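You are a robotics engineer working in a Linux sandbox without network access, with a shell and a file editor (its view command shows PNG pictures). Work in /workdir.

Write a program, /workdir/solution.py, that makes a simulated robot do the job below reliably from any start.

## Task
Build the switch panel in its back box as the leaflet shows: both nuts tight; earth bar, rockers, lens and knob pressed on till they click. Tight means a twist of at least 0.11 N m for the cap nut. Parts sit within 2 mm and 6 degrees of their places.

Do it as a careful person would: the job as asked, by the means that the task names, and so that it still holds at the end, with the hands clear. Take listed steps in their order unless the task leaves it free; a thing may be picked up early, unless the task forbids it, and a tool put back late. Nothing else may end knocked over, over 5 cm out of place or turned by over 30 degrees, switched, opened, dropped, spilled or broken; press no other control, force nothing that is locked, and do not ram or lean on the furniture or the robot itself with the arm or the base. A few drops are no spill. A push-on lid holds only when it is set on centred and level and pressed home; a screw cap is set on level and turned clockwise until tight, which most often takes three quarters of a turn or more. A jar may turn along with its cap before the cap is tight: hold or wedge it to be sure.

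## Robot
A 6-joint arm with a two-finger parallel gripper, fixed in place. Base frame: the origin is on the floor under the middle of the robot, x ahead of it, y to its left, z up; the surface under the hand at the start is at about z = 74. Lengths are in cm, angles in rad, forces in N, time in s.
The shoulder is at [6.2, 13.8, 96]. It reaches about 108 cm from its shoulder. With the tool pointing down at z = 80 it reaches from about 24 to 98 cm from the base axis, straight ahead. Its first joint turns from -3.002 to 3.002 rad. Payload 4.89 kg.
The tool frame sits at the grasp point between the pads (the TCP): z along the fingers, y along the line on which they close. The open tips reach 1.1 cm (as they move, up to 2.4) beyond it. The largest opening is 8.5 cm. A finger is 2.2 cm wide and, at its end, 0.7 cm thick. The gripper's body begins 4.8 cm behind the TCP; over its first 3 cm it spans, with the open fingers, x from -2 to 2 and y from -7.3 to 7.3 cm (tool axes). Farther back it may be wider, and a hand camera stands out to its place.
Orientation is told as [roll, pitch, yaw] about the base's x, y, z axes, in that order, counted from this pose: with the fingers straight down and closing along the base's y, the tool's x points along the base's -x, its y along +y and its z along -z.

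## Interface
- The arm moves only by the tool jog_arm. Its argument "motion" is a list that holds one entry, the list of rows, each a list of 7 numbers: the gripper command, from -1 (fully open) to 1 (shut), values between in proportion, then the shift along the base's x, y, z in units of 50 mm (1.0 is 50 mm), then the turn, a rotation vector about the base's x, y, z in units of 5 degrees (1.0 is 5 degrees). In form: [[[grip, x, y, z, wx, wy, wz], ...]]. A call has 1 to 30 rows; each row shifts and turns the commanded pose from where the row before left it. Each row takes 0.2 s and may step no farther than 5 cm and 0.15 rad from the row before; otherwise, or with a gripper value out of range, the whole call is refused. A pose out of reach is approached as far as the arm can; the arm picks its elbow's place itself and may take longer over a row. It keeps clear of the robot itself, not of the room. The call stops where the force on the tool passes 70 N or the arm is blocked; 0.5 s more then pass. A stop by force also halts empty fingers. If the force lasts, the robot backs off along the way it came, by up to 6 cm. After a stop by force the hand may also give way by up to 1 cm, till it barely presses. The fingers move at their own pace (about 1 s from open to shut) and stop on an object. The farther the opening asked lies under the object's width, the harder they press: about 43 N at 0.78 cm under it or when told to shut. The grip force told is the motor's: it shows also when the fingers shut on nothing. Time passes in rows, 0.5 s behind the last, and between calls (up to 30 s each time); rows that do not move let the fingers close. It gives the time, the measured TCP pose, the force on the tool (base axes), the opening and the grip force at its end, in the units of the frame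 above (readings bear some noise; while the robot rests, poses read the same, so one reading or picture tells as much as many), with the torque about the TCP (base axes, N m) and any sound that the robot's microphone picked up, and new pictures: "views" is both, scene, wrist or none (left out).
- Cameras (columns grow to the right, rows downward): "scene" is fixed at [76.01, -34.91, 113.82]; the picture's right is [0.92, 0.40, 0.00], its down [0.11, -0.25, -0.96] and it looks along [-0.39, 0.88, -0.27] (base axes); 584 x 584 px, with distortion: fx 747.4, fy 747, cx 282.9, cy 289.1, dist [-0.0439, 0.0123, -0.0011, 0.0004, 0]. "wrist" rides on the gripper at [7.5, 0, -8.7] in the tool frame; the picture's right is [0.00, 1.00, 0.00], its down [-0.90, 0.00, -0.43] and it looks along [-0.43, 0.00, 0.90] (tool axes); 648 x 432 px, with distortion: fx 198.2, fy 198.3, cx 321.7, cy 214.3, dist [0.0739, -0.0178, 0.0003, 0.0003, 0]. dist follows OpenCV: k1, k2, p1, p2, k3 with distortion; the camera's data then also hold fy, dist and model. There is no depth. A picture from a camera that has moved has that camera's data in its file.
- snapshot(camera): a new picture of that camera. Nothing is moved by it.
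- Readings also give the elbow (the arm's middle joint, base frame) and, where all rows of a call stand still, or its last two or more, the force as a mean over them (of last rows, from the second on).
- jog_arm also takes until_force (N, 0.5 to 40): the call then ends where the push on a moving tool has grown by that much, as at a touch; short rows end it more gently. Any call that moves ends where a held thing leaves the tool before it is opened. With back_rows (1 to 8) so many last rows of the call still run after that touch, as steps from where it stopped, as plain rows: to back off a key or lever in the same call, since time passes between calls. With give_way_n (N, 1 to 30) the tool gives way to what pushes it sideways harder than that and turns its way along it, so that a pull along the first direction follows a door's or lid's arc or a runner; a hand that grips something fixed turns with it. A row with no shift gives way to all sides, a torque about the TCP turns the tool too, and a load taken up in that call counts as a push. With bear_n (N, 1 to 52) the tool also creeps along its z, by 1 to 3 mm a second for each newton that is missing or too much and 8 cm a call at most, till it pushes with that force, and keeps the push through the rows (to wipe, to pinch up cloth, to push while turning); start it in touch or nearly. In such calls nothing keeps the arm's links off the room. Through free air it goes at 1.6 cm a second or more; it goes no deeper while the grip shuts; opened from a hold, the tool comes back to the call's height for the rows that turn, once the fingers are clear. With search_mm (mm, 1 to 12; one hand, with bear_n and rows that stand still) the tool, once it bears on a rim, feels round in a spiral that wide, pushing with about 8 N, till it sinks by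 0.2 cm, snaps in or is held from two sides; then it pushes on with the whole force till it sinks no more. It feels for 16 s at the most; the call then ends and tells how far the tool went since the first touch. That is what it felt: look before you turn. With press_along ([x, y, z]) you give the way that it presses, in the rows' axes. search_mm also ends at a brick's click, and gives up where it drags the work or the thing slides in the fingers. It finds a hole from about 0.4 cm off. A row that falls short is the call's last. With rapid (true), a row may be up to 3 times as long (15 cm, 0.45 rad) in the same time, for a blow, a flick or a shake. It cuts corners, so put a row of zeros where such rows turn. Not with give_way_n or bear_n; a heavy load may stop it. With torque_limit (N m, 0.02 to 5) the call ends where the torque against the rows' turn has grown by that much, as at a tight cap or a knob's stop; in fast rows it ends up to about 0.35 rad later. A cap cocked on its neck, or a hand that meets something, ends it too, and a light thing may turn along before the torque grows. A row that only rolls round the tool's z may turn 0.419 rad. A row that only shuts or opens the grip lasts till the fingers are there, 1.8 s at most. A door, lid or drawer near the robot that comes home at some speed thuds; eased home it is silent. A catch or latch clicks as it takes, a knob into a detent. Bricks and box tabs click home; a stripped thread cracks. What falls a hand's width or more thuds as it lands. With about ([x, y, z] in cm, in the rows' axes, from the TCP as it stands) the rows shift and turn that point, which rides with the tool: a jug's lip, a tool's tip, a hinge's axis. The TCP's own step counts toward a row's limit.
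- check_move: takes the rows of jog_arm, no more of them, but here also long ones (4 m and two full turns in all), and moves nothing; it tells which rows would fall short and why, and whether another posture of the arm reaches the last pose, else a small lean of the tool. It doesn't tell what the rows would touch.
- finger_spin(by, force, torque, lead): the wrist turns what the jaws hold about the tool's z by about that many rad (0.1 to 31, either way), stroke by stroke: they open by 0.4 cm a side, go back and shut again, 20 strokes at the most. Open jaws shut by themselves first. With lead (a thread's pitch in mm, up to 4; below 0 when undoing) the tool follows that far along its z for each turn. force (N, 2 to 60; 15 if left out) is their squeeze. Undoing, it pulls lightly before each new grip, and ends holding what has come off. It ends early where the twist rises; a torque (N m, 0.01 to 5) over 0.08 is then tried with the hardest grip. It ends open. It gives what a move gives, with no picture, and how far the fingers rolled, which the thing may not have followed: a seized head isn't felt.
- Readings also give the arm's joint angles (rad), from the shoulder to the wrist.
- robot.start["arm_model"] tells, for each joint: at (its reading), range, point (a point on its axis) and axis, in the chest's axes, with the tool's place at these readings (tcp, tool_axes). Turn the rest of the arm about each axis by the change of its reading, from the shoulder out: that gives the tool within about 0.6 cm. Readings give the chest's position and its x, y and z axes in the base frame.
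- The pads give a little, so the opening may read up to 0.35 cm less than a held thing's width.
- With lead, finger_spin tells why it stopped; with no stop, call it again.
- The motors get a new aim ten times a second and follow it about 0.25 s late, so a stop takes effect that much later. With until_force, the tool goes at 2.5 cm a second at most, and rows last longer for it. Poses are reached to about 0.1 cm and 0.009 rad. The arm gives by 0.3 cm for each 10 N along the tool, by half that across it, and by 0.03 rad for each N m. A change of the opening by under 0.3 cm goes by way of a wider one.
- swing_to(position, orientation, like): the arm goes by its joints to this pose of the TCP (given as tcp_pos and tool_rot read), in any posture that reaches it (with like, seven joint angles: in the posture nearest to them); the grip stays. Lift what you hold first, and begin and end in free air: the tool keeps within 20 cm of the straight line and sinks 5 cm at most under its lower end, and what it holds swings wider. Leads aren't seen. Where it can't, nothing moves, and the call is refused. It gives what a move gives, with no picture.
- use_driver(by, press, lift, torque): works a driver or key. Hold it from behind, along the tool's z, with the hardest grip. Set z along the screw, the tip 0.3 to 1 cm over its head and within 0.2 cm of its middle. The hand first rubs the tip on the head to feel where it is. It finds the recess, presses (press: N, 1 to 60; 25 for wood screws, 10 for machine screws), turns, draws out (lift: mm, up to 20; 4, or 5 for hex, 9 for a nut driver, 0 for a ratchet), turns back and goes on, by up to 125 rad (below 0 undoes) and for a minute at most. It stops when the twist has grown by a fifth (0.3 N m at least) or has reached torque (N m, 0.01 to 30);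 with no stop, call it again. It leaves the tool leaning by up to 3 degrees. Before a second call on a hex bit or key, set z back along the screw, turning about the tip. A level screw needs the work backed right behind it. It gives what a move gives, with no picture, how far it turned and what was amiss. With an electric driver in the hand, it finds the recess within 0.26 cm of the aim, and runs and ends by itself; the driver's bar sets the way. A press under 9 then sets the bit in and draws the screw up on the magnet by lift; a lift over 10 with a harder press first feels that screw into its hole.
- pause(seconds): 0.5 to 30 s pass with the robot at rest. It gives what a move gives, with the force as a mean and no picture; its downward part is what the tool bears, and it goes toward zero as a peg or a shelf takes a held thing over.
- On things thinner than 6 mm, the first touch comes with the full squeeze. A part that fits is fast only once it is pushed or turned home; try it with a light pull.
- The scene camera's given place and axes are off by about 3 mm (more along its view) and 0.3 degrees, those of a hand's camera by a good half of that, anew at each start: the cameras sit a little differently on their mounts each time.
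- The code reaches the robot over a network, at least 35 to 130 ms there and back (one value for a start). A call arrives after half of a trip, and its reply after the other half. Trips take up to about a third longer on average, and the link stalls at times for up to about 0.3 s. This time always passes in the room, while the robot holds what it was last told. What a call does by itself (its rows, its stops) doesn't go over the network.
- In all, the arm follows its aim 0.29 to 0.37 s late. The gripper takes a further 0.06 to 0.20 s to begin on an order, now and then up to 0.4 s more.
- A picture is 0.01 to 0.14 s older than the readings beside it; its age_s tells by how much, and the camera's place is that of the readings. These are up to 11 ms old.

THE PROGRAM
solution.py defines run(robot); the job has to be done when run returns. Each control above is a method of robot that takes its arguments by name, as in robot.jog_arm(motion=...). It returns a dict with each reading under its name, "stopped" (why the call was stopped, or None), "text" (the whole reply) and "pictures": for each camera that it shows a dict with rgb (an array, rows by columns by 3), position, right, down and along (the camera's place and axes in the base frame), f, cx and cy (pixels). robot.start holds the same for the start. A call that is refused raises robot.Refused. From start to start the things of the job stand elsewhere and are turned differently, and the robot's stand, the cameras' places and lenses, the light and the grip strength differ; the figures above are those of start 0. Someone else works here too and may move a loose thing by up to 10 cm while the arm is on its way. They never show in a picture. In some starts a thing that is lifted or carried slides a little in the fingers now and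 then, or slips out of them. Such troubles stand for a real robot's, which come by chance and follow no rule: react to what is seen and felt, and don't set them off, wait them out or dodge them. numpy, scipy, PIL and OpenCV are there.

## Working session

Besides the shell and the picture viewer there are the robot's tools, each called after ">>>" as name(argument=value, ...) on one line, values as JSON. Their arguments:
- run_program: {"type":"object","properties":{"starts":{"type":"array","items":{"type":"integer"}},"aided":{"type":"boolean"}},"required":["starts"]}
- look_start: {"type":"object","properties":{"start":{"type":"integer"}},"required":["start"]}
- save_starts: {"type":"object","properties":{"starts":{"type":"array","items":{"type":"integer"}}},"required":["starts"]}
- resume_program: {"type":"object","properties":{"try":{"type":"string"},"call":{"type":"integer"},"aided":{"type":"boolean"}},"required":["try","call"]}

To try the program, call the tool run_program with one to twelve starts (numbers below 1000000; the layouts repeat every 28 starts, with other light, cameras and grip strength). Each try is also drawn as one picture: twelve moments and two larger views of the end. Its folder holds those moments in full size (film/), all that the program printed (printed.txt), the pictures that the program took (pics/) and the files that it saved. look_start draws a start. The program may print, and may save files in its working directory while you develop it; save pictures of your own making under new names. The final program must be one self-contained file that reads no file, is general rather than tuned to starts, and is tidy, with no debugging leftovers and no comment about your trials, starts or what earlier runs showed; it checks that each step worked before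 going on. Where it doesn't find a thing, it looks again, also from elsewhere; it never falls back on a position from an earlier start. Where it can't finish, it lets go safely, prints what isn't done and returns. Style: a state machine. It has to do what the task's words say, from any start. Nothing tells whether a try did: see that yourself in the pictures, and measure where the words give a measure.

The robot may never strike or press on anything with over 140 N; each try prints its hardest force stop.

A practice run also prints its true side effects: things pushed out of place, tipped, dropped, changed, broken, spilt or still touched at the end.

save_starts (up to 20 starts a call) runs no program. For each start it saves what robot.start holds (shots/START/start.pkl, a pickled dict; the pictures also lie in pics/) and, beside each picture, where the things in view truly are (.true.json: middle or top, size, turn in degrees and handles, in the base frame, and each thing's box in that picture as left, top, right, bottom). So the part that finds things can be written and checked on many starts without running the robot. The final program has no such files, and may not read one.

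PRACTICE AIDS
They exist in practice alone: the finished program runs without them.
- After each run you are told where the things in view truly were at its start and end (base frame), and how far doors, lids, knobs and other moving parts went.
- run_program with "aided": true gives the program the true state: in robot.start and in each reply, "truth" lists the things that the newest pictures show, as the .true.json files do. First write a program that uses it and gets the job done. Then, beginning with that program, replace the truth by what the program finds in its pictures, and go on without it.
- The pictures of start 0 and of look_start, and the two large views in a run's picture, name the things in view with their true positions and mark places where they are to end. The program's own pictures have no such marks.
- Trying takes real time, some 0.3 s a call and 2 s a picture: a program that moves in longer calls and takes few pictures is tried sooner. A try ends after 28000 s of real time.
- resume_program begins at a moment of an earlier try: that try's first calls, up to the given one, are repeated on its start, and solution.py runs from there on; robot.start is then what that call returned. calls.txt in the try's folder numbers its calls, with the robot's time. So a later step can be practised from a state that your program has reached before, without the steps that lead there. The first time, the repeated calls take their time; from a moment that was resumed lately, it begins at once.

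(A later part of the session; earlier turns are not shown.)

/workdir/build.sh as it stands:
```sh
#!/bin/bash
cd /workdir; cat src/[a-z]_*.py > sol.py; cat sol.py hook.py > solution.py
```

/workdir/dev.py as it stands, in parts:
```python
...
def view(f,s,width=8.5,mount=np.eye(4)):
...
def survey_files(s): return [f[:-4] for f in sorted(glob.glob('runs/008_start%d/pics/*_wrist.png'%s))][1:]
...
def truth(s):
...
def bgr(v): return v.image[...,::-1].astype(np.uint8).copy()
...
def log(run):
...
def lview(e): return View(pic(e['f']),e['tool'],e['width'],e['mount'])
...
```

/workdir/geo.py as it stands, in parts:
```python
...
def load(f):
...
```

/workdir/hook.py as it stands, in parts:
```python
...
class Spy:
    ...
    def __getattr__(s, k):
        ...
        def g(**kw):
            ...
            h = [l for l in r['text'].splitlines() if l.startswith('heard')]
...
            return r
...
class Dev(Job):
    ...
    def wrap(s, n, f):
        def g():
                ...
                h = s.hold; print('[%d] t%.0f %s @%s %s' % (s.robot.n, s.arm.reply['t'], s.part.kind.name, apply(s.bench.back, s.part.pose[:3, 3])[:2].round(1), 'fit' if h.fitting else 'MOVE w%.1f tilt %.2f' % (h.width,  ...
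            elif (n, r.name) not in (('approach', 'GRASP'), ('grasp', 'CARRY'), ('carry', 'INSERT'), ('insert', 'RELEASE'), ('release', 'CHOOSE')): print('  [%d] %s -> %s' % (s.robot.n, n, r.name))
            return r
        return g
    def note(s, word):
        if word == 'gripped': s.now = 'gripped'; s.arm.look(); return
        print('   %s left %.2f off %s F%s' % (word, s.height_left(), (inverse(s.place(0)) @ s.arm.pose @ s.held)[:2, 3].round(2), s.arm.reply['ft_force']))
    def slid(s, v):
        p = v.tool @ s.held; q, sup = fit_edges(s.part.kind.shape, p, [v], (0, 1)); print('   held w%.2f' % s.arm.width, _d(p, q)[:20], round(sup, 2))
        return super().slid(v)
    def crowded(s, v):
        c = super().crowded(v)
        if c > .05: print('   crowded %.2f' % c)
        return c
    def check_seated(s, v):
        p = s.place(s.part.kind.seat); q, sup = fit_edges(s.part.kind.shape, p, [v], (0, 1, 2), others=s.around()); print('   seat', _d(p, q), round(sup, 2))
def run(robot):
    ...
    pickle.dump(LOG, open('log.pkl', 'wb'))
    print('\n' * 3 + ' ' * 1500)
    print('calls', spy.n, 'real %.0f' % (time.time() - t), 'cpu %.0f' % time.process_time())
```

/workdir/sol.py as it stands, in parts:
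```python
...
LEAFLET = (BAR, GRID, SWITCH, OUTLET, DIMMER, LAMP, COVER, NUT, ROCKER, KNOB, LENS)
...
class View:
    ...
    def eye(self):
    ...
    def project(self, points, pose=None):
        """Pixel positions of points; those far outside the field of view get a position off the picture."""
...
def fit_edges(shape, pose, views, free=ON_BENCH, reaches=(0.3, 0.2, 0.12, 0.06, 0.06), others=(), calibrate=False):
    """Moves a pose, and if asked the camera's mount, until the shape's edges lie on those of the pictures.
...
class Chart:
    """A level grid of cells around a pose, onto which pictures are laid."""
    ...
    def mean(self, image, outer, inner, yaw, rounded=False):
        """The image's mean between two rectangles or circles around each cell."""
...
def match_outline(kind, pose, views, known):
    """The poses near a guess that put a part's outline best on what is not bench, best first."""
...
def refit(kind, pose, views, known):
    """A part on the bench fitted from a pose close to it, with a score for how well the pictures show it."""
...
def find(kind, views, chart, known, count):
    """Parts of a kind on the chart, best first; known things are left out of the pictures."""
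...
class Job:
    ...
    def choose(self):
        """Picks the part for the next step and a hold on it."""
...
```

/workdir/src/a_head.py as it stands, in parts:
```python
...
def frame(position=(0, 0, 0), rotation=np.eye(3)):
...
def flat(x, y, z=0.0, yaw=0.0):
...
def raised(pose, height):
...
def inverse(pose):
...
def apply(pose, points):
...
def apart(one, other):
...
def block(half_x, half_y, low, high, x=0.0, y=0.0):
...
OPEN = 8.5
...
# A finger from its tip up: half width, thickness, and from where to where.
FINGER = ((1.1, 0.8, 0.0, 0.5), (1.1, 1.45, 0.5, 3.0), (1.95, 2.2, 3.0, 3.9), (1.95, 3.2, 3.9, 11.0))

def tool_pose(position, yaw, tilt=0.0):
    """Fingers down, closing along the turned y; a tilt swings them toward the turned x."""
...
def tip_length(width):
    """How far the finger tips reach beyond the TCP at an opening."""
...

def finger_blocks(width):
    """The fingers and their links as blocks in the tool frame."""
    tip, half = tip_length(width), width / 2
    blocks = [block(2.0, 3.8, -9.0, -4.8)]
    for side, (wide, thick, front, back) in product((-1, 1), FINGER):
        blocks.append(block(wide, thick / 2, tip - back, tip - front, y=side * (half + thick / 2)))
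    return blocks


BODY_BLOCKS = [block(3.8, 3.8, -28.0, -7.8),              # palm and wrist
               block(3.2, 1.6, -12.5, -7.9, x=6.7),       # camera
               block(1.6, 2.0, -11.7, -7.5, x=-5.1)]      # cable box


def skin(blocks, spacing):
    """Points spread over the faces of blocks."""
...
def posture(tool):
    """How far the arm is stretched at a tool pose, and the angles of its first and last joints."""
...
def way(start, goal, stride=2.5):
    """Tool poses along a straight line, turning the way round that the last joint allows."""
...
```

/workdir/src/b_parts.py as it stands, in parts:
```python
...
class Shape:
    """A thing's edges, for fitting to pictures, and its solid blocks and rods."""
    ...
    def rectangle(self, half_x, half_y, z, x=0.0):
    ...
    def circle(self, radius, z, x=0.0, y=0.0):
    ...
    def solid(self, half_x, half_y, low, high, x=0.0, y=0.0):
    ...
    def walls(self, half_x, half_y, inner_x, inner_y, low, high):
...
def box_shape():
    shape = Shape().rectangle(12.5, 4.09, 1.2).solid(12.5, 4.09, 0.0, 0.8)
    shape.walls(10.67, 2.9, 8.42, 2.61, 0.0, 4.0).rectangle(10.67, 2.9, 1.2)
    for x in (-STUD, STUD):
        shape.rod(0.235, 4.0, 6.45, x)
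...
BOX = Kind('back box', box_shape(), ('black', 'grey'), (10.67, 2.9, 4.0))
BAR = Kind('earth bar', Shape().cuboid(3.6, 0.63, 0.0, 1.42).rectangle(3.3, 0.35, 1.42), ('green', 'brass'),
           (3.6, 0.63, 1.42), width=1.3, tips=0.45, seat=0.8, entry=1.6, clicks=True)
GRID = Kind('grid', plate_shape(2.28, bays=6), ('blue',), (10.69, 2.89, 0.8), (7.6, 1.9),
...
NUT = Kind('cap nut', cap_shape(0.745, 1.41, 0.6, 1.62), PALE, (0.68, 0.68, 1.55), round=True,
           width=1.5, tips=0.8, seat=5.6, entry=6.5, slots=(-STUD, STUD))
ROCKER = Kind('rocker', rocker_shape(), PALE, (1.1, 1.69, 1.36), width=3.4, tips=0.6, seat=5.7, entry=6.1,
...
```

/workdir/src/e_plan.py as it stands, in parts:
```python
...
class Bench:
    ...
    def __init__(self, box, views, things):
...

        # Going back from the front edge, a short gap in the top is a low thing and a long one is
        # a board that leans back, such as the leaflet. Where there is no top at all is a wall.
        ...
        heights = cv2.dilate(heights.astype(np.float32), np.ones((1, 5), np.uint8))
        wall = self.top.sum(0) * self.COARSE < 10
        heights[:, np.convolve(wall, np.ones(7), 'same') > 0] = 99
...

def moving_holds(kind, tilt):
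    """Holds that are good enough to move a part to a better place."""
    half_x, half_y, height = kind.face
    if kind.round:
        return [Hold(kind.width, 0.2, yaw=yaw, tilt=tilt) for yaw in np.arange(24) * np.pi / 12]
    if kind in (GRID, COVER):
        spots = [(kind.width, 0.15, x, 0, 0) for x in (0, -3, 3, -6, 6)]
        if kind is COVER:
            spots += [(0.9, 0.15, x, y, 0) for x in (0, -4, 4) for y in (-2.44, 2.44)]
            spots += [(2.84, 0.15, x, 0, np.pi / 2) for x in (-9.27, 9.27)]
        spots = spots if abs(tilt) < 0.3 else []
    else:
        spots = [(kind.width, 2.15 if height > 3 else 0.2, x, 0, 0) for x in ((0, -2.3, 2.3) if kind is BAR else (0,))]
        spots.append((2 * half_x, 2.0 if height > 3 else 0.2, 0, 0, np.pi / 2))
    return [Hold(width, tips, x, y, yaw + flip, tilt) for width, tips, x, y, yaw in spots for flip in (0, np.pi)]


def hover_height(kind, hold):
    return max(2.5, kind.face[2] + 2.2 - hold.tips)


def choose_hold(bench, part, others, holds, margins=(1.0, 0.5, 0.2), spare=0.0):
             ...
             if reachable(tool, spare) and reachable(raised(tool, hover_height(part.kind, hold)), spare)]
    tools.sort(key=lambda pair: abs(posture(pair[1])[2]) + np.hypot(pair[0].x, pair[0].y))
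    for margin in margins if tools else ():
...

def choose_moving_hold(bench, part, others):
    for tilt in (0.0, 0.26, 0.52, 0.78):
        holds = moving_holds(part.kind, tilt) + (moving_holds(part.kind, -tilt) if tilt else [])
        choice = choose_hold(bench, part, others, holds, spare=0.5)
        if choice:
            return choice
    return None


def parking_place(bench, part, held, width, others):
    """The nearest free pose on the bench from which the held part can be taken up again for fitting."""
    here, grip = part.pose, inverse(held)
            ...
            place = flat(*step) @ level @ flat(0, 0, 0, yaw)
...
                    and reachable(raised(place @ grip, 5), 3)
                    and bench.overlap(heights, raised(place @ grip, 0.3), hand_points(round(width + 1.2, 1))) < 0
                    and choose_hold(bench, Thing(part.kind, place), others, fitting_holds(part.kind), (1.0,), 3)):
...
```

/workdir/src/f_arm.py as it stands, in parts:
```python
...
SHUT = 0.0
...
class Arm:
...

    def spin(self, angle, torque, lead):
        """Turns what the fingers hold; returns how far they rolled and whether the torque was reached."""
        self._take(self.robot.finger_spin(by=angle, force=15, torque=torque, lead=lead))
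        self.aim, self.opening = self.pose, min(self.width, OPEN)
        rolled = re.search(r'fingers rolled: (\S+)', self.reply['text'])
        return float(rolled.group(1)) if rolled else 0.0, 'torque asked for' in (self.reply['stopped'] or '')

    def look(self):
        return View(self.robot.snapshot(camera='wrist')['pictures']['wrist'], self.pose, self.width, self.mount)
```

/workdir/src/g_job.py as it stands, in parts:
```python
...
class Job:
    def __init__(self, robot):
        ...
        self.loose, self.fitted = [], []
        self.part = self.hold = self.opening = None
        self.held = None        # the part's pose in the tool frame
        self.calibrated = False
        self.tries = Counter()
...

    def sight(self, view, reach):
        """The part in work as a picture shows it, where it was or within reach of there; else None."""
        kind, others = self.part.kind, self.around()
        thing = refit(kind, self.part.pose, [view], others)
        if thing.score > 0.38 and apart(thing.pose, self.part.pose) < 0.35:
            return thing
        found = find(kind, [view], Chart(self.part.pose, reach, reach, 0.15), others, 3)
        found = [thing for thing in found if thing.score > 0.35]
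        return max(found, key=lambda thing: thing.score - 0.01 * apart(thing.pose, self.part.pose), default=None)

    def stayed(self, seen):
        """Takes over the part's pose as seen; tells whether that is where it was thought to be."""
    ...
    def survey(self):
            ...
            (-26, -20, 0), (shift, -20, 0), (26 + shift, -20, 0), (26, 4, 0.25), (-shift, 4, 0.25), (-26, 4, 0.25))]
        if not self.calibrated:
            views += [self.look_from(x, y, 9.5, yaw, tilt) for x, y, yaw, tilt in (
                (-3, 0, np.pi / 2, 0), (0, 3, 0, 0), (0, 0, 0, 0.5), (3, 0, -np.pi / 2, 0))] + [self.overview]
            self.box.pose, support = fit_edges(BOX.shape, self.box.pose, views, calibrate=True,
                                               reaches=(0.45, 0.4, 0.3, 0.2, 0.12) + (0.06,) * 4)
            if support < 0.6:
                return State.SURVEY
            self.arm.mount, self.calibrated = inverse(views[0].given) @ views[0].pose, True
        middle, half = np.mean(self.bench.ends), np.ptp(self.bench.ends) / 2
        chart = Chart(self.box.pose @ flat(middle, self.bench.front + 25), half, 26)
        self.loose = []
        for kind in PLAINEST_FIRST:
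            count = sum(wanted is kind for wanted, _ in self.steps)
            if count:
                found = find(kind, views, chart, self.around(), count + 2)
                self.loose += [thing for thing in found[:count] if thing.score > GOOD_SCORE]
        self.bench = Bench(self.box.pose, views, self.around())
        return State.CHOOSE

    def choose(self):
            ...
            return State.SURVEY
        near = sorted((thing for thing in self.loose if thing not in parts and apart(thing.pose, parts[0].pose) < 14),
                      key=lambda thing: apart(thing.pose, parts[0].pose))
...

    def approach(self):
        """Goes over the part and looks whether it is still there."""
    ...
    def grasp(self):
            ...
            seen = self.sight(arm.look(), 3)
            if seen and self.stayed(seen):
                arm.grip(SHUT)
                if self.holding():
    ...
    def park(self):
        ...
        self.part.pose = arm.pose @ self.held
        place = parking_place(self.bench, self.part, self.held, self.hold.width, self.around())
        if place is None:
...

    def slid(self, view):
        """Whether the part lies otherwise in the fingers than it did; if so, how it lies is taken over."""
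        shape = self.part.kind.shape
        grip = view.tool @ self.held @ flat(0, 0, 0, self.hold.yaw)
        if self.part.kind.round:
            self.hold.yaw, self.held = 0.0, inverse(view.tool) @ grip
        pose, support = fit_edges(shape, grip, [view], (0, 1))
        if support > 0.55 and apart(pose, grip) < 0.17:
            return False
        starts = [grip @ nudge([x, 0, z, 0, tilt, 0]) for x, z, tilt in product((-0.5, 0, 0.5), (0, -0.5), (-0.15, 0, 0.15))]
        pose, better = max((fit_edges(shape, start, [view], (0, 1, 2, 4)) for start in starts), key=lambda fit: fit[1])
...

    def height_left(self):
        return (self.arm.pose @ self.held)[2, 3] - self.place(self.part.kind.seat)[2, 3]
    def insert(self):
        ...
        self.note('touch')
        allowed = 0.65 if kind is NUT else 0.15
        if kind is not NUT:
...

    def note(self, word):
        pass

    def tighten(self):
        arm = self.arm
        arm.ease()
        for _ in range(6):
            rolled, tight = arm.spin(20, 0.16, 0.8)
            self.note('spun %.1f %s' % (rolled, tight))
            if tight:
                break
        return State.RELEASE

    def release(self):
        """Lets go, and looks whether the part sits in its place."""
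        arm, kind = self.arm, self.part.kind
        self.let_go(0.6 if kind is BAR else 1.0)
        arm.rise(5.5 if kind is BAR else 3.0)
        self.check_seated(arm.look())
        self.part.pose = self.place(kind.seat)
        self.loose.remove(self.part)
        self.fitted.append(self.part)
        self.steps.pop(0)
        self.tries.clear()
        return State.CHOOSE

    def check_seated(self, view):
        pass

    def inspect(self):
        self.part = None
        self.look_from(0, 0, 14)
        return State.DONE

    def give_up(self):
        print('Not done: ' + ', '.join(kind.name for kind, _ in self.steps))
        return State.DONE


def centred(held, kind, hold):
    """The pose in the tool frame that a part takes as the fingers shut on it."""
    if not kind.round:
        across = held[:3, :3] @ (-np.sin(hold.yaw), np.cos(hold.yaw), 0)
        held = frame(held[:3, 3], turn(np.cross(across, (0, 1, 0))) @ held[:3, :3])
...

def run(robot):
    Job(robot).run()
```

View /workdir/tmp/m.png

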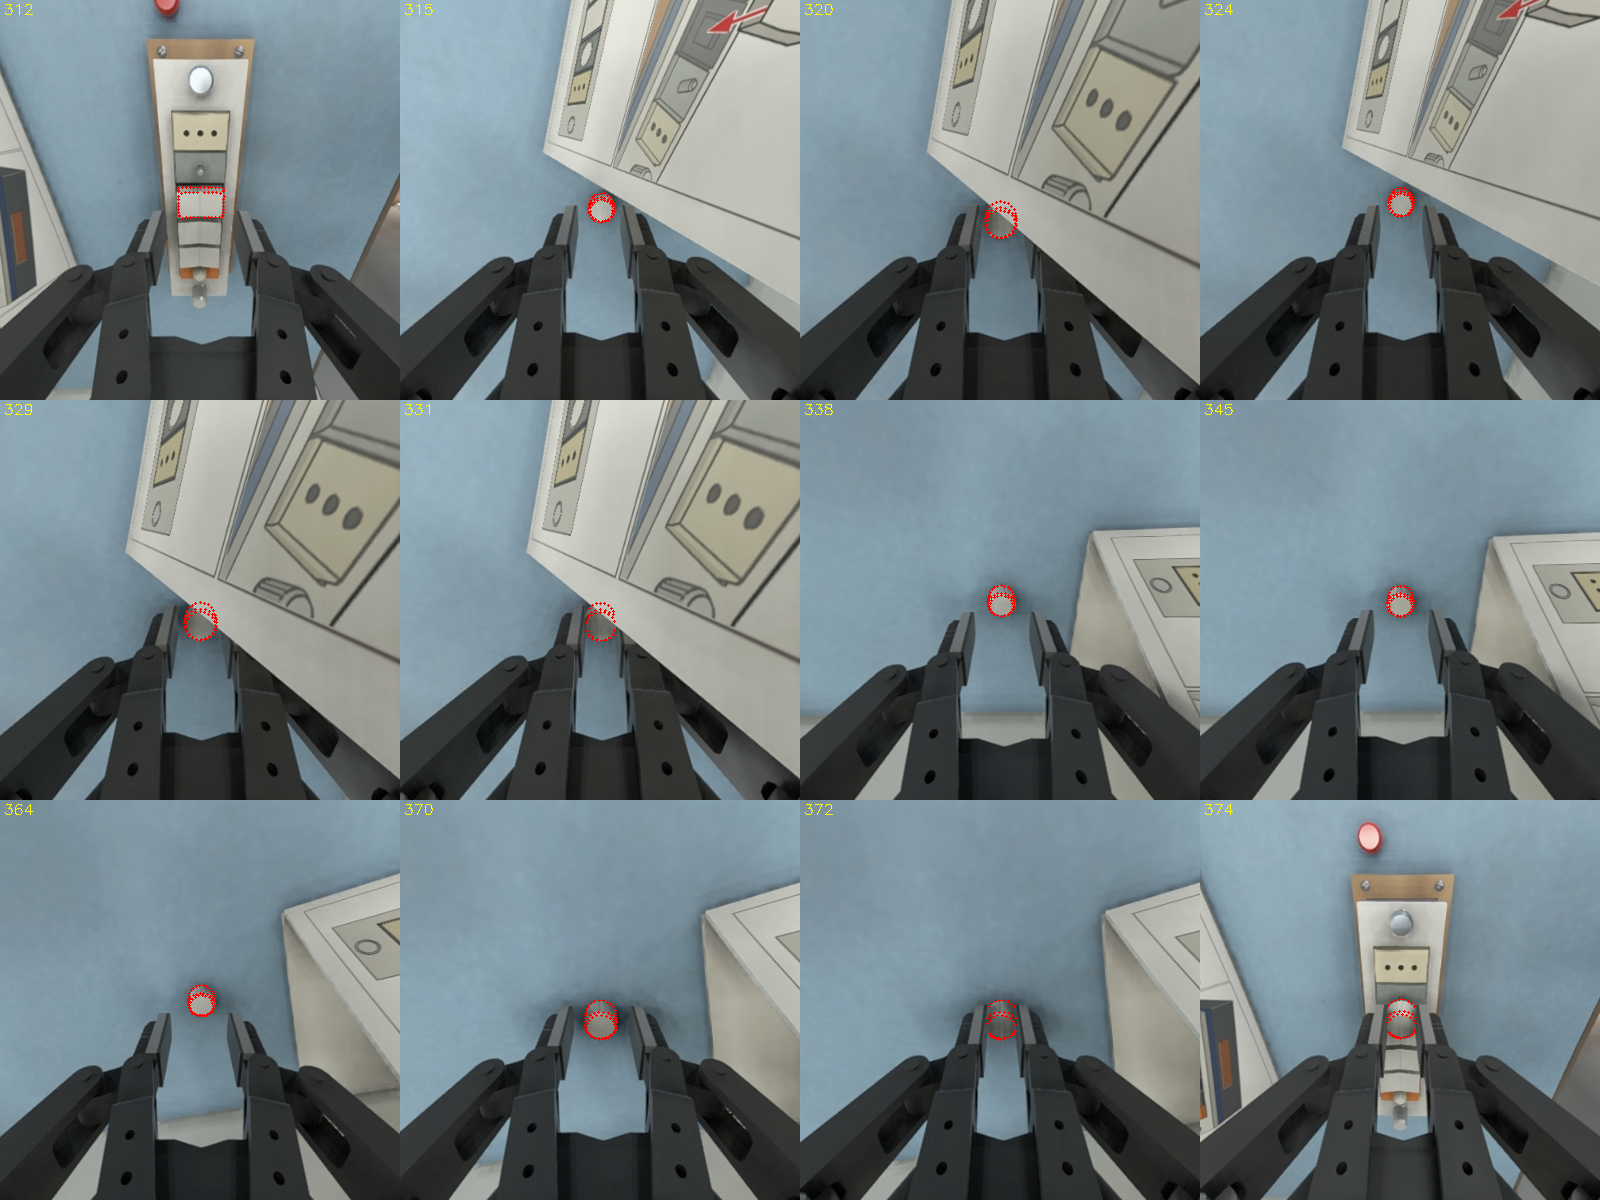

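```bash
cd /workdir; python3 - <<'EOF'
def sub(p,a,b,n=1):
    s=open(p).read(); assert s.count(a)>=1,(p,a); open(p,'w').write(s.replace(a,b))
def between(p,a,b,new):
    s=open(p).read(); i=s.index(a); j=s.index(b,i) if b else len(s); open(p,'w').write(s[:i]+new+s[j:])
p='src/a_head.py'
sub(p,"(1.95, 3.2, 3.9, 11.0))","(1.95, 3.2, 3.9, 11.0))")
between(p,"def finger_blocks(width):","BODY_BLOCKS =",'''def finger_blocks(width):
    """The fingers and their links as blocks in the tool frame."""
    tip, half = tip_length(width), min(width, OPEN) / 2
    slices = [(wide, half + thick, tip - back, tip - front) for wide, thick, front, back in FINGER]
    swing = 0.7 - np.arcsin((half - 0.57) / 5.75)
    knuckle = np.array([3.8 + 3.18 * np.cos(swing - 0.13), 3.18 * np.sin(swing - 0.13) - 8.35])
    link = np.linspace((half + 3.2, tip - 4.7), knuckle + (0, 0.4), 5)
    slices += [(1.2, max(near[0], far[0]), min(far[1], knuckle[1]) - 0.8, near[1]) for near, far in zip(link, link[1:])]
    return [block(2.0, 3.8, -9.0, -4.8)] + [block(wide, (out - half) / 2, back, front, y=side * (out + half) / 2)
                                            for side, (wide, out, back, front) in product((-1, 1), slices)]


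''')
p='src/b_parts.py'
sub(p,"""    shape = Shape().rectangle(12.5, 4.09, 1.2).solid(12.5, 4.09, 0.0, 0.8)
    shape.walls(10.67, 2.9, 8.42, 2.61, 0.0, 4.0).rectangle(10.67, 2.9, 1.2)
""","""    shape = Shape().solid(12.5, 4.09, 0.0, 0.8).walls(12.5, 4.09, 10.67, 2.9, 0.0, 1.2)
    shape.walls(10.67, 2.9, 8.42, 2.61, 0.0, 4.0)
""")
sub(p,"width=1.5, tips=0.8, seat=5.6","width=1.5, tips=0.35, seat=5.6")
p='src/e_plan.py'
between(p,"        # Going back from the front edge","        wall = self.top",'''        # What breaks the top is a low thing, unless it joins what stands at the back: then it is the
        # foot of a board that leans back, such as the leaflet. Where there is no top at all is a wall.
        behind_edge = np.logical_or.accumulate(self.top)
        labels = cv2.connectedComponents((behind_edge & ~self.top).astype(np.uint8))[1]
        board = np.logical_or.accumulate(np.isin(labels, labels[-1]) & (labels > 0))
        heights = np.where(board, 1.9 * self.COARSE * board.cumsum(0), 3.0 * (labels > 0)).astype(np.float32)
        heights = cv2.dilate(cv2.morphologyEx(heights, cv2.MORPH_CLOSE, np.ones((1, 15))), np.ones((1, 3)))
''')
between(p,"def moving_holds(kind, tilt):","def hover_height",'''def moving_holds(kind, tilt):
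    """Holds that are good enough to move a part to a better place."""
    if kind.round:
        spots = [(kind.width, 0.2, aside * np.cos(yaw), aside * np.sin(yaw), yaw)
                 for yaw in np.arange(12) * np.pi / 12 for aside in (0, -0.5, 0.5)]
    elif kind in (GRID, COVER):
        spots = [(kind.width, 0.15, x, 0, 0) for x in (0, -3, 3, -6, 6)]
        if kind is COVER:
            spots += [(0.9, 0.15, x, y, 0) for x in (0, -4, 4) for y in (-2.44, 2.44)]
            spots += [(2.84, 0.15, x, 0, np.pi / 2) for x in (-9.27, 9.27)]
        spots = spots if abs(tilt) < 0.3 else []
    else:
        half_x, half_y, height = kind.face
        tips = 2.15 if height > 3 else 0.2
        spots = [(kind.width, tips, share * half_x, 0, 0) for share in (0, -0.6, 0.6)]
        spots += [(2 * half_x, tips, 0, share * half_y, np.pi / 2) for share in (0, -0.6, 0.6)]
    return [Hold(width, tips, x, y, yaw + flip, tilt) for width, tips, x, y, yaw in spots for flip in (0, np.pi)]


''')
sub(p,"key=lambda pair: abs(posture(pair[1])[2]) + np.hypot(pair[0].x, pair[0].y))","key=lambda pair: abs(posture(pair[1])[2]) + 4 * np.hypot(pair[0].x, pair[0].y))")
between(p,"def choose_moving_hold(","def parking_place",'''def choose_moving_hold(bench, part, others):
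    for margins, tilt in product(((1.0, 0.5), (0.2,)), (0.0, 0.26, 0.52, 0.78)):
        holds = moving_holds(part.kind, tilt) + (moving_holds(part.kind, -tilt) if tilt else [])
        choice = choose_hold(bench, part, others, holds, margins, spare=0.5)
        if choice:
            return choice
    return None


''')
sub(p,'''def parking_place(bench, part, held, width, others):
    """The nearest free pose on the bench from which the held part can be taken up again for fitting."""''','''def parking_place(bench, part, held, width, others, shunned):
    """The nearest free pose on the bench from which the held part can be taken up again for fitting."""''')
sub(p,'''            if (bench.room(apply(place, outline)).min() > space + 1 and bench.overlap(heights, place, outline) < 0.05
''','''            if (bench.room(apply(place, outline)).min() > space + 1 and bench.overlap(heights, place, outline) < 0.05
                    and all(apart(place, thing.pose) > 7 + thing.kind.face[0] + part.kind.face[0] for thing in shunned)
''')
p='src/f_arm.py'
between(p,"    def spin(self","    def look(self)",'''    def spin(self, angle, torque, lead):
        """Turns what the fingers hold; returns the twist that ended it, or 0."""
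        self._take(self.robot.finger_spin(by=angle, force=25, torque=torque, lead=lead))
        self.aim, self.opening = self.pose, min(self.width, OPEN)
        reason = self.reply['stopped'] or ''
        slipped = re.search(r'at about (\\S+) N m', reason)
        return torque if 'torque asked for' in reason else float(slipped.group(1)) if slipped else 0.0

''')
p='src/g_job.py'
sub(p,"        self.part = self.hold = self.opening = None\n","        self.part = self.hold = self.opening = None\n        self.shunned = []       # parts that the one in work is moved away from\n")
between(p,"    def sight(self","    def stayed(",'''    def sight(self, view, reach):
        """The part in work as a picture shows it, where it was or within reach of there; else None."""
        kind, pose, others = self.part.kind, self.part.pose, self.around()
        found = [refit(kind, start, [view], others) for start in [pose] + match_outline(kind, pose, [view], others)]
        if max(thing.score for thing in found) < 0.55:
            found += find(kind, [view], Chart(pose, reach, reach, 0.15), others, 3)
        best = max(found, key=lambda thing: thing.score - 0.01 * apart(thing.pose, pose))
        return best if best.score > GOOD_SCORE else None

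''')
between(p,"        if not self.calibrated:\n","        return State.CHOOSE",'''        if not self.calibrated:
            close = [self.look_from(x, y, 9.5, yaw, tilt) for x, y, yaw, tilt in (
                (-3, 0, np.pi / 2, 0), (0, 3, 0, 0), (0, 0, 0, 0.5), (3, 0, -np.pi / 2, 0))]
            self.box.pose, support = fit_edges(BOX.shape, self.box.pose, views + close + [self.overview], calibrate=True,
                                               reaches=(0.45, 0.4, 0.3, 0.2, 0.12) + (0.06,) * 4)
            if support < 0.6:
                return State.SURVEY
            self.arm.mount, self.calibrated = inverse(views[0].given) @ views[0].pose, True
        middle, half = np.mean(self.bench.ends), np.ptp(self.bench.ends) / 2
        chart = Chart(self.box.pose @ flat(middle, self.bench.front + 25), half, 26)
        self.loose = []
        for group, kind in product([views] + [[view] for view in views], PLAINEST_FIRST):
            missing = sum(wanted is kind for wanted, _ in self.steps) - sum(thing.kind is kind for thing in self.loose)
            if missing:
                found = find(kind, group, chart, self.around(), missing + 2)
                self.loose += [thing for thing in found[:missing] if thing.score > GOOD_SCORE]
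        self.bench = Bench(self.box.pose, views, self.around())
''')
between(p,"        near = sorted((thing","    def approach",'''        for self.part, self.shunned, choice in self.options(parts):
            if choice:
                self.hold, self.opening = choice
                return State.APPROACH
        print(f'There is no room to take the {kind.name}.')
        return State.SURVEY

    def options(self, parts):
        """Holds to fit one of the parts, else to move one, else to move a neighbour that is in its way."""
        def without(*things):
            return [thing for thing in [self.box] + self.fitted + self.loose if thing not in things]

        for part in parts:
            yield part, [], choose_hold(self.bench, part, without(part), fitting_holds(part.kind), (1.0, 0.5))
        for part in parts:
            yield part, [], choose_moving_hold(self.bench, part, without(part))
        for part in parts:
            near = sorted((thing for thing in self.loose if thing is not part), key=lambda thing: apart(thing.pose, part.pose))
            for count, other in enumerate(near[:4], 1):
                if choose_moving_hold(self.bench, part, without(part, *near[:count])):
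                    yield other, [part], choose_moving_hold(self.bench, other, without(other))

''')
sub(p,'''            if seen and self.stayed(seen):
                arm.grip(SHUT)''','''            if self.stayed(seen) if seen else self.tries[State.GRASP] > 1:
                arm.grip(SHUT)''')
sub(p,"self.hold.width, self.around())","self.hold.width, self.around(), self.shunned)")
between(p,"    def slid(self","    def height_left",'''    def slid(self, view):
        """Whether the part lies plainly otherwise in the fingers than it did."""
        grip = view.tool @ self.held @ flat(0, 0, 0, self.hold.yaw)
        fits = [fit_edges(self.part.kind.shape, grip @ flat(x, 0), [view], (0,), (0.2, 0.12, 0.06, 0.06))
                for x in (0, -0.35, 0.35, -0.7, 0.7)]
        pose, support = max(fits, key=lambda fit: fit[1] - 0.25 * (apart(fit[0], grip) > 0.3))
        self.note('held %.2f %.2f' % ((inverse(grip) @ pose)[0, 3], support))
        return apart(pose, grip) > 0.3 or support < 0.3

''')
between(p,"        allowed = 0.65","    def note(",'''        allowed = 0.6 if kind is NUT else 0.15
        if kind is not NUT:
            arm.press(10 if kind.clicks else 6)
            self.note('pressed')
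        if self.height_left() > allowed and not arm.clicks:
            arm.press(12, search_mm=3)
            self.note('searched')
        if kind.clicks and not arm.clicks and self.height_left() < 0.5:
            arm.press(18)
        if not self.holding():
            return self.lost()
        if kind is NUT and self.height_left() < 0.72:
            return State.TIGHTEN
        if self.height_left() < (0.7 if arm.clicks else 0.08 if kind.clicks else allowed):
            return State.RELEASE
        arm.move(self.fitting_tool(max(kind.entry, 4.2) + 1.0), 0.5)
        return State.PARK

''')
between(p,"    def tighten(self):","    def inspect",'''    def tighten(self):
        """Runs the nut down with the finger tips just over the modules, then feels how high it stands."""
        arm = self.arm
        arm.ease()
        for _ in range(9):
            twist = arm.spin(13, 0.15, 0.8)
            self.note('spun %.2f %s' % (twist, re.findall('fingers rolled: (\\\\S+)', arm.reply['text'])))
            if twist >= 0.13:
                break
            if arm.width < NUT.width + 0.4:
                arm.grip(NUT.width + 0.8)
            arm.settle(self.over_stud(NUT.seat + 0.85, NUT.width))
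        arm.grip(NUT.width + 1.0)
        arm.move(self.over_stud(NUT.seat + NUT.height + 1.2, SHUT), 1.0)
        arm.grip(SHUT)
        home = self.over_stud(NUT.seat + NUT.height, SHUT)
        touched = arm.feel(raised(home, -0.4), 3, 0.12)
        over = arm.pose[2, 3] - home[2, 3]
        self.note('probe %.2f' % over)
        arm.rise(1.0)
        if touched and twist >= 0.13 and abs(over) < 0.15:
            return State.RELEASE
        arm.grip(NUT.width + 1.0)
        if not touched or over < -0.2:
            return self.lost()
        if self.tries[State.TIGHTEN] > 2:
            return State.GIVE_UP
        arm.feel(self.over_stud(NUT.seat + 0.85, NUT.width), 4, 0.25)
        return State.TIGHTEN

    def over_stud(self, tips, width):
        """The upright tool pose, turned as the hand is now, with the finger tips at a height over the stud."""
        tool = self.arm.aim
        return tool_pose(self.place(tips + tip_length(width))[:3, 3], np.arctan2(-tool[0, 1], tool[1, 1]))

    def release(self):
        """Lets go, and looks whether the part sits in its place."""
        arm, kind = self.arm, self.part.kind
        self.let_go(0.6 if kind is BAR else 1.0)
        arm.rise(5.5 if kind is BAR else 3.0)
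        self.part.pose = self.place(kind.seat)
        if not (self.seated(arm.look()) or self.seated(self.look_from(self.steps[0][1], 3, 13))):
            return self.lost()
        self.loose.remove(self.part)
        self.fitted.append(self.part)
        self.steps.pop(0)
        self.tries.clear()
        return State.CHOOSE

    def seated(self, view):
        pose, support = fit_edges(self.part.kind.shape, self.part.pose, [view], (0, 1), (0.15, 0.1, 0.06, 0.06),
                                  self.around())
        self.note('seat %s %.2f' % ((inverse(self.part.pose) @ pose)[:2, 3].round(2), support))
        return support > 0.35 and apart(pose, self.part.pose) < 0.3

''')
p='hook.py'
between(p,"    def note(s, word):","def run(robot)",'''    def note(s, word):
        if word == 'gripped': s.now = 'gripped'; s.arm.look(); return
        if s.held is None: print('   ' + word); return
        print('   %s left %.2f off %s F%s' % (word, s.height_left(), (inverse(s.place(0)) @ s.arm.pose @ s.held)[:2, 3].round(2), s.arm.reply['ft_force']))
    def crowded(s, v):
        c = super().crowded(v)
        if c > .05: print('   crowded %.2f' % c)
        return c
    def lost(s):
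        t = s.arm.reply['t']; print('   LOST at', (inverse(s.box.pose) @ s.arm.pose @ (np.eye(4) if s.held is None else s.held))[:3, 3].round(1), 'from', apply(inverse(s.box.pose), s.part.pose[:3, 3]).round(1))
        return super().lost()
''')
sub(p,"""    print('\\n' * 3 + ' ' * 1500)\n""","""    print('\\n' * 2400)\n""")
sub(p,"""('carry', 'INSERT'), ""","""('carry', 'INSERT'), ('insert', 'TIGHTEN'), ('tighten', 'RELEASE'), ('grasp', 'PARK'), ('park', 'CHOOSE'), """)
sub(p,"""if r['stopped'] and 'as much as was asked' not in r['stopped'] or h: print('   [%d] %s F%s w%.2f %s' % (s.n, str(r['stopped'])[:110], r['ft_force'], r['width'], h))""",
"""st = r['stopped'] if r['stopped'] and 'as much as was asked' not in r['stopped'] else ''
            if st or h: print('   [%d] %s F%s w%.2f %s' % (s.n, st.split(';')[0][:110], r['ft_force'], r['width'], h))""")
EOF
./build.sh; cat > tmp/t19.py <<'EOF'
import sys; sys.path.insert(0,'.'); sys.path.insert(0,'tmp')
from t16 import *
o=[]
for run in ('011_start32','011_start51'):
    L,V,p,T=survey_views(run); b=Bench(p,V[:6],T+[Thing(BOX,p)])
    H=b.heights(T+[Thing(BOX,p)],0.)
    o.append(cv2.applyColorMap((np.sqrt(H.clip(0,30)/30)*255).astype(np.uint8),cv2.COLORMAP_TURBO)[::-1][::2,::2].copy()); 
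    r=b.fixed[int((22+44)*10)]; print(run,(np.nonzero(np.diff(r>2))[0]/10-64),b.ends,b.front)
L=log('011_start32')
for n in (338,372):
    e=[e for e in L if e['n']==n][0]; v=lview(e); im=bgr(v)
    for q in v.project(apply(v.tool,skin(finger_blocks(v.width)[1:],.4))): cv2.circle(im,tuple(q.astype(int).tolist()),0,(0,0,255),-1)
    o.append(im)
mont(o,'tmp/m.png',2,1.2)
EOF
python3 tmp/t19.py
```

```text
011_start32 [-42.9 -22.9  20.3  55.9] [-44.   63.6] -20.400000000000084
011_start51 [-42.9 -20.5  22.7  55.9] [-44.   63.6] -20.400000000000084
```

View /workdir/tmp/m.png

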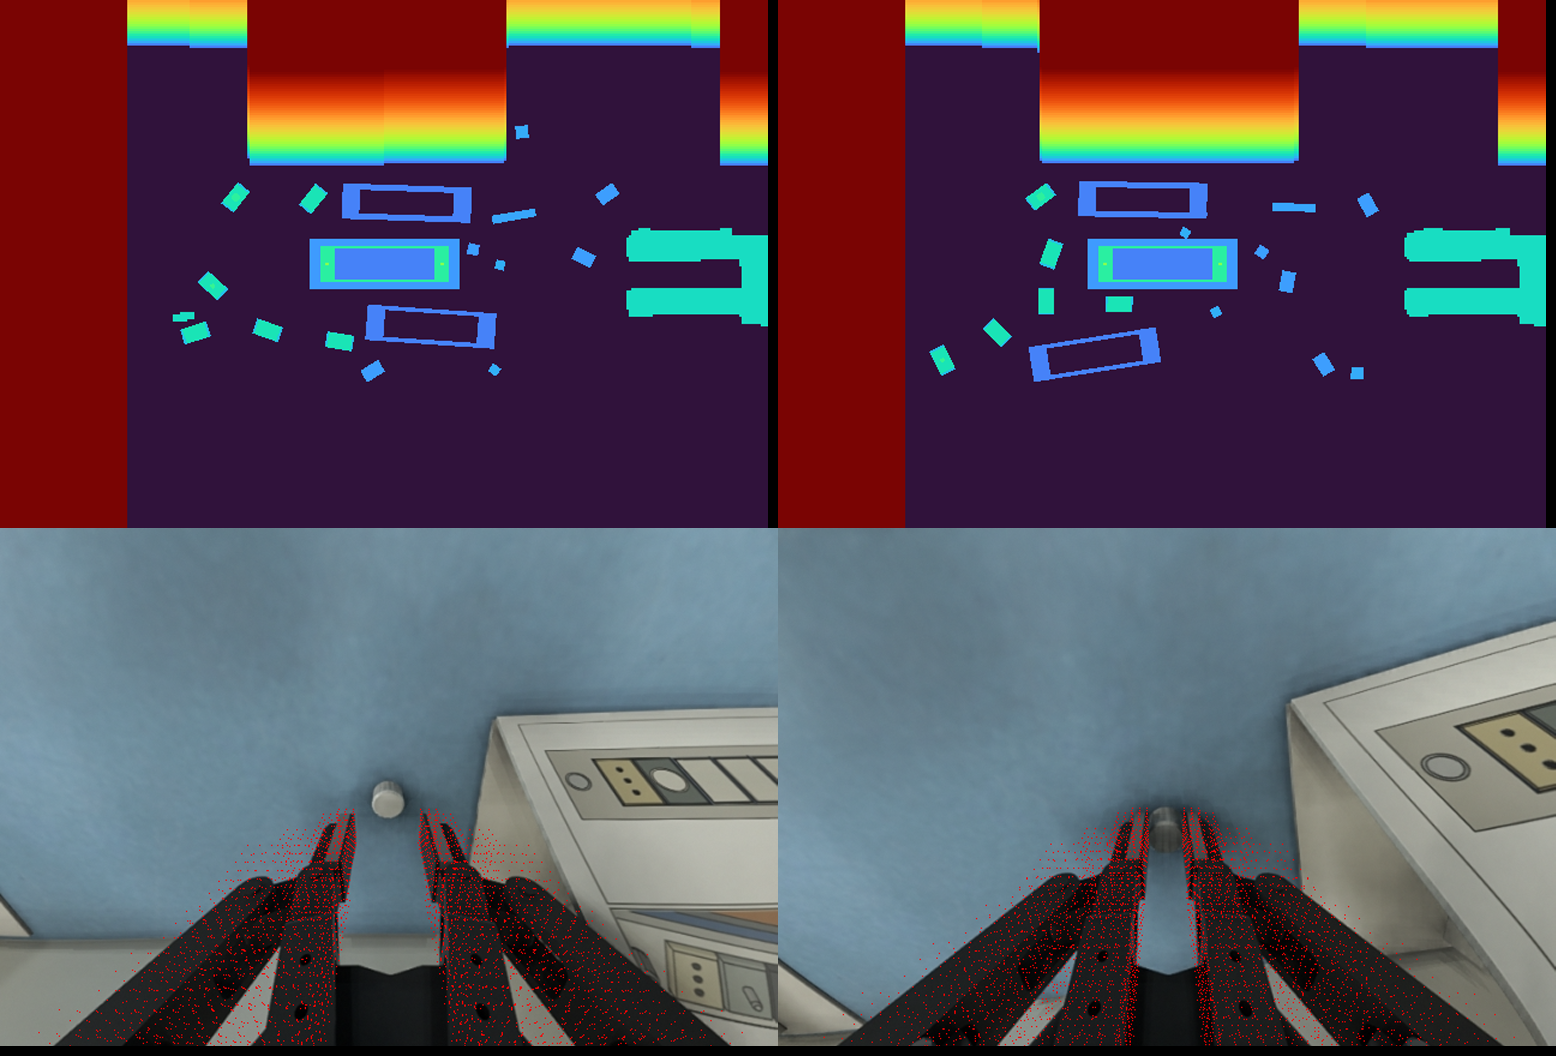

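```bash
cd /workdir; python3 - <<'EOF'
p='src/e_plan.py'; s=open(p).read()
a="        wall = self.top.sum(0)"
s=s.replace(a,"        heights[np.flatnonzero(self.top.sum(1) * self.COARSE > 6)[-1] - 1:] = 99\n"+a); open(p,'w').write(s)
EOF
./build.sh; cat > tmp/t20.py <<'EOF'
import sys; sys.path.insert(0,'.'); sys.path.insert(0,'tmp')
from t16 import *
class J(Job):
    def __init__(s,box,bench,T):
        s.steps=[(k,x) for k in LEAFLET for x in k.slots]; s.box=Thing(BOX,box); s.bench=bench; s.loose=T; s.fitted=[]; s.tries=Counter()
def plan(box,bench,T):
    j=J(box,bench,T); out=[]
    while j.steps:
        j.tries[State.CHOOSE]+=1; t0=time.time()
        if j.choose() is not State.APPROACH: out.append('FAIL %s %s'%(j.steps[0][0].name,[apply(bench.back,t.pose[:3,3])[:2].round(1) for t in j.loose if t.kind is j.steps[0][0]])); k=j.steps.pop(0); j.loose=[t for t in j.loose if t.kind is not k[0]]; j.steps=[x for x in j.steps if x[0] is not k[0]]; continue
        if j.hold.fitting:
            j.loose.remove(j.part); j.part.pose=j.place(j.part.kind.seat); j.fitted.append(j.part); j.steps.pop(0); j.tries.clear()
        else:
            held=inverse(j.hold.tool(j.part.pose))@j.part.pose; pl=parking_place(bench,j.part,held,j.hold.width,j.around(),j.shunned)
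            out.append('%s%s t%.2f->%s %.0fs'%(j.part.kind.name[:4],apply(bench.back,j.part.pose[:3,3])[:2].round(0),j.hold.tilt,None if pl is None else apply(bench.back,pl[:3,3])[:2].round(0),time.time()-t0))
            if pl is None: break
            j.part.pose=pl
    return out
if __name__=='__main__':
  for run in sys.argv[1:]:
    if run.isdigit():
        s=int(run); p,m=pickle.load(open('tmp/B.pkl','rb'))[s]; V=[view(f,s,mount=m) for f in survey_files(s)[:7]]; T=truth(s)
    else: L,V,p,T=survey_views(run); V=V[:6]
    print(run,plan(p,Bench(p,V,T+[Thing(BOX,p)]),T),flush=True)
EOF
(python3 tmp/t20.py 011_start32 011_start34 2 3 5 8 14 15 > tmp/o1 2>&1 &  python3 tmp/t20.py 011_start46 011_start51 19 20 22 25 26 > tmp/o2 2>&1; wait); cat tmp/o1 tmp/o2
```

```text
011_start32 ['knob[23. 22.] t-0.26->[26. 22.] 1s']
011_start34 ['eart[34. 14.] t0.26->[36.  1.] 0s', 'outl[-32.   5.] t0.26->[-22.  -2.] 0s']
2 []
3 ['swit[-38.   5.] t0.26->[-31.   6.] 0s', 'cap [-5. -5.] t0.52->[-5. -8.] 2s', 'rock[ 5. -9.] t0.00->[  4. -10.] 0s']
5 ['swit[-32.  17.] t0.52->[-27.   5.] 1s', 'dimm[-24.  12.] t0.26->[-24.   6.] 0s']
8 ['swit[-32.  17.] t0.52->[-31.   4.] 0s', 'cove[ 0. 10.] t0.00->[  0. -13.] 1s']
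14 ['cove[-1.  9.] t0.00->[-20.  -1.] 1s']
15 ['eart[-3. -7.] t0.00->[-5. -8.] 0s', 'swit[-25.  20.] t0.52->[-24.  13.] 0s']
011_start46 ['outl[-38.  -1.] t0.26->[-35.  -4.] 0s', 'cove[-4. 10.] t0.00->[-19.  -0.] 1s']
011_start51 ['dimm[-37. -16.] t0.00->[-35. -15.] 0s', 'lamp[-20.  11.] t0.26->[-20.   3.] 0s', 'cap [4. 5.] t0.00->[4. 8.] 2s']
19 ['swit[-20.  11.] t0.26->[-19.   6.] 0s', 'outl[-37.  -1.] t0.00->[-34.  -4.] 0s', 'lamp[-27.  18.] t0.52->[-20.   6.] 1s', 'cove[0. 9.] t0.00->[-21.  -1.] 1s']
20 ['grid[  1. -12.] t0.00->[34.  1.] 2s', 'swit[-27.  15.] t0.26->[-30.   4.] 1s']
22 ['grid[ -8. -11.] t0.00->[  1. -11.] 4s', 'cove[-5.  9.] t0.00->[-19.   1.] 1s', 'cap [29. 15.] t0.26->[29.  9.] 0s']
25 ['outl[-29.  13.] t0.26->[-26.   5.] 0s']
26 ['rock[28. -6.] t0.00->[26. -6.] 0s', 'lens[-6. -6.] t0.00->[ -6. -10.] 1s']
```

```bash
cd /workdir; sed -i 's/fitting_holds(part.kind), (1.0, 0.5))/fitting_holds(part.kind))/' src/g_job.py; ./build.sh; python3 -m pyflakes sol.py 2>/dev/null | head
```

```text
(no output)
```

>>> run_program(starts=[29,35,37,38,39,40,41,44,45,49,52,55], aided=true)

```text
start 29: the program ran to its end; ended at 1147 s after 389 calls; force stops 0; side effects: none; picture: runs/012_start29/film.png
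truly, at the start (base frame, cm): module grid middle [28.1, 50.2, 74.4], turned -63.0 degrees; lamp module middle [8.0, 64.8, 76.1], turned 73.0 degrees; switch module middle [26.9, 86.6, 75.7], turned -93.0 degrees; switch module middle [10.0, 79.3, 75.7], turned 141.0 degrees; switch module middle [5.2, 72.3, 75.7], turned -96.0 degrees; dimmer module middle [18.8, 75.4, 76.2], turned -44.0 degrees; outlet module middle [19.4, 67.8, 75.7], turned -38.0 degrees; cover plate middle [37.6, 72.5, 74.4], turned -38.0 degrees; earth bar middle [53.7, 42.8, 74.7], turned -112.0 degrees; cap nut middle [41.7, 33.4, 74.8], turned 122.0 degrees; cap nut middle [57.1, 37.2, 74.8], turned 107.0 degrees; rocker middle [45.4, 36.8, 74.7], turned 60.0 degrees; rocker middle [52.2, 51.0, 74.7], turned 65.0 degrees; rocker middle [47.4, 48.3, 74.7], turned -77.0 degrees; lamp lens middle [60.4, 50.3, 74.6], turned 75.0 degrees; dimmer knob middle [48.3, 58.7, 74.7], turned -119.0 degrees
truly, at the end (base frame, cm): module grid middle [35.7, 61.1, 78.4], turned -45.0 degrees; lamp module middle [31.1, 65.7, 78.8], turned 135.0 degrees; switch module middle [36.6, 60.3, 78.4], turned -45.0 degrees; switch module middle [32.9, 63.9, 78.4], turned 135.0 degrees; switch module middle [34.7, 62.1, 78.4], turned -45.0 degrees; dimmer module middle [38.5, 58.4, 78.9], turned -45.0 degrees; outlet module middle [40.3, 56.5, 78.4], turned -45.0 degrees; cover plate middle [35.7, 61.1, 79.2], turned -45.0 degrees; cap nut middle [28.9, 67.9, 80.4], turned -152.0 degrees; cap nut middle [42.5, 54.4, 80.4], turned 5.0 degrees; rocker middle [36.6, 60.3, 80.4], turned 135.0 degrees; rocker middle [32.9, 63.9, 80.4], turned 135.0 degrees; rocker middle [34.7, 62.1, 80.4], turned -45.0 degrees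; lamp lens middle [31.1, 65.7, 80.8], turned -180.0 degrees; dimmer knob middle [38.5, 58.4, 80.9], turned -29.0 degrees; back box middle [35.7, 61.2, 77.4], turned -45.0 degrees
seat [0.04 0.02] 0.86
  [387] choose -> INSPECT
  [389] inspect -> DONE




































































































































































































































































































































































































































































































































































































































































































































































































































































































































































































































































































































































































































































































































































































































































































































































































































































































































































































































































































































































































































































































































































































































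




























































































































































































































































calls 389 real 1832 cpu 93

start 35: the program ran to its end; ended at 635 s after 221 calls; force stops 0; side effects: none; picture: runs/012_start35/film.png
truly, at the start (base frame, cm): module grid middle [45.0, 56.9, 74.4], turned -42.0 degrees; lamp module middle [45.6, 83.1, 76.1], turned -75.0 degrees; switch module middle [34.2, 75.0, 75.7], turned 157.0 degrees; switch module middle [39.1, 89.8, 75.7], turned -52.0 degrees; switch module middle [25.0, 73.8, 75.7], turned -59.0 degrees; dimmer module middle [29.0, 79.1, 76.2], turned -16.0 degrees; outlet module middle [32.3, 67.5, 75.7], turned -53.0 degrees; cover plate middle [60.3, 71.5, 74.4], turned -46.0 degrees; earth bar middle [77.1, 41.6, 74.7], turned -150.0 degrees; cap nut middle [72.2, 43.6, 74.8], turned 177.0 degrees; cap nut middle [55.1, 42.7, 74.8], turned -61.0 degrees; rocker middle [71.9, 52.5, 74.7], turned 171.0 degrees; rocker middle [70.0, 36.6, 74.7], turned -121.0 degrees; rocker middle [65.6, 49.5, 74.7], turned 76.0 degrees; lamp lens middle [33.8, 56.3, 74.6], turned -81.0 degrees; dimmer knob middle [46.6, 46.3, 74.7], turned 127.0 degrees
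truly, at the end (base frame, cm): module grid middle [53.4, 64.7, 78.4], turned -45.0 degrees; lamp module middle [45.6, 83.1, 76.1], turned -75.0 degrees; switch module middle [50.6, 67.5, 78.4], turned -45.0 degrees; switch module middle [52.5, 65.6, 78.4], turned -45.0 degrees; switch module middle [20.1, 71.0, 75.7], turned -77.0 degrees; dimmer module middle [29.0, 79.1, 76.2], turned -16.0 degrees; outlet module middle [32.3, 67.5, 75.7], turned -53.0 degrees; cover plate middle [60.3, 71.5, 74.4], turned -46.0 degrees; earth bar middle [53.4, 64.8, 75.5], turned 135.0 degrees; cap nut middle [72.2, 43.6, 74.8], turned 177.0 degrees; cap nut middle [55.1, 42.7, 74.8], turned -61.0 degrees; rocker middle [71.9, 52.5, 74.7], turned 171.0 degrees; rocker middle [70.0, 36.6, 74.7], turned -121.0 degrees; rocker middle [65.6, 49.5, 74.7], turned 76.0 degrees; lamp lens middle [33.8, 56.3, 74.6], turned -81.0 degrees; dimmer knob middle [46.6, 46.3, 74.7], turned 127.0 degrees
t, cap nut, rocker, rocker, rocker, knob, lens
  [221] give_up -> DONE























































































































































































































































































































































































































































































































































































































































































































































































































































































































































































































































































































































































































































































































































































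









































































































































































































































































































































































































































































































































































































































































































































































































































































































































































































































































































calls 221 real 1175 cpu 231

start 37: the program ran to its end; ended at 1045 s after 350 calls; force stops 0; side effects: none; picture: runs/012_start37/film.png
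truly, at the start (base frame, cm): module grid middle [40.2, 57.1, 74.4], turned -48.0 degrees; lamp module middle [24.1, 73.6, 76.1], turned 75.0 degrees; switch module middle [39.9, 82.1, 75.7], turned -84.0 degrees; switch module middle [29.9, 83.8, 75.7], turned -162.0 degrees; switch module middle [38.1, 93.3, 75.7], turned -100.0 degrees; dimmer module middle [13.9, 75.1, 76.2], turned -1.0 degrees; outlet module middle [26.6, 59.1, 75.7], turned 42.0 degrees; cover plate middle [53.4, 72.5, 74.4], turned -48.0 degrees; earth bar middle [57.9, 48.8, 74.7], turned -22.0 degrees; cap nut middle [77.6, 49.7, 74.8], turned 167.0 degrees; cap nut middle [34.7, 49.6, 74.8], turned -177.0 degrees; rocker middle [69.0, 53.6, 74.7], turned -154.0 degrees; rocker middle [64.3, 51.0, 74.7], turned -50.0 degrees; rocker middle [65.0, 44.5, 74.7], turned 173.0 degrees; lamp lens middle [61.4, 38.8, 74.6], turned 32.0 degrees; dimmer knob middle [60.0, 54.5, 74.7], turned 15.0 degrees
truly, at the end (base frame, cm): module grid middle [46.4, 64.8, 78.4], turned -45.0 degrees; lamp module middle [41.8, 69.4, 78.8], turned 135.0 degrees; switch module middle [43.7, 67.5, 78.4], turned -45.0 degrees; switch module middle [45.5, 65.7, 78.4], turned -45.0 degrees; switch module middle [47.3, 63.8, 78.4], turned -45.0 degrees; dimmer module middle [49.2, 62.0, 78.9], turned -45.0 degrees; outlet module middle [51.0, 60.2, 78.4], turned -45.0 degrees; cover plate middle [46.4, 64.8, 79.2], turned -45.0 degrees; cap nut middle [39.6, 71.5, 80.4], turned -101.0 degrees; cap nut middle [53.2, 57.9, 80.4], turned 77.0 degrees; rocker middle [47.3, 63.8, 80.4], turned -45.0 degrees; rocker middle [45.5, 65.7, 80.4], turned 135.0 degrees; rocker middle [43.7, 67.5, 80.4], turned -45.0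 degrees; lamp lens middle [41.8, 69.4, 80.8], turned 137.0 degrees; dimmer knob middle [49.2, 62.0, 80.9], turned 150.0 degrees; back box middle [46.4, 64.7, 77.4], turned -45.0 degrees
seat [0.01 0.15] 0.91
  [348] choose -> INSPECT
  [350] inspect -> DONE










































































































































































































































































































































































































































































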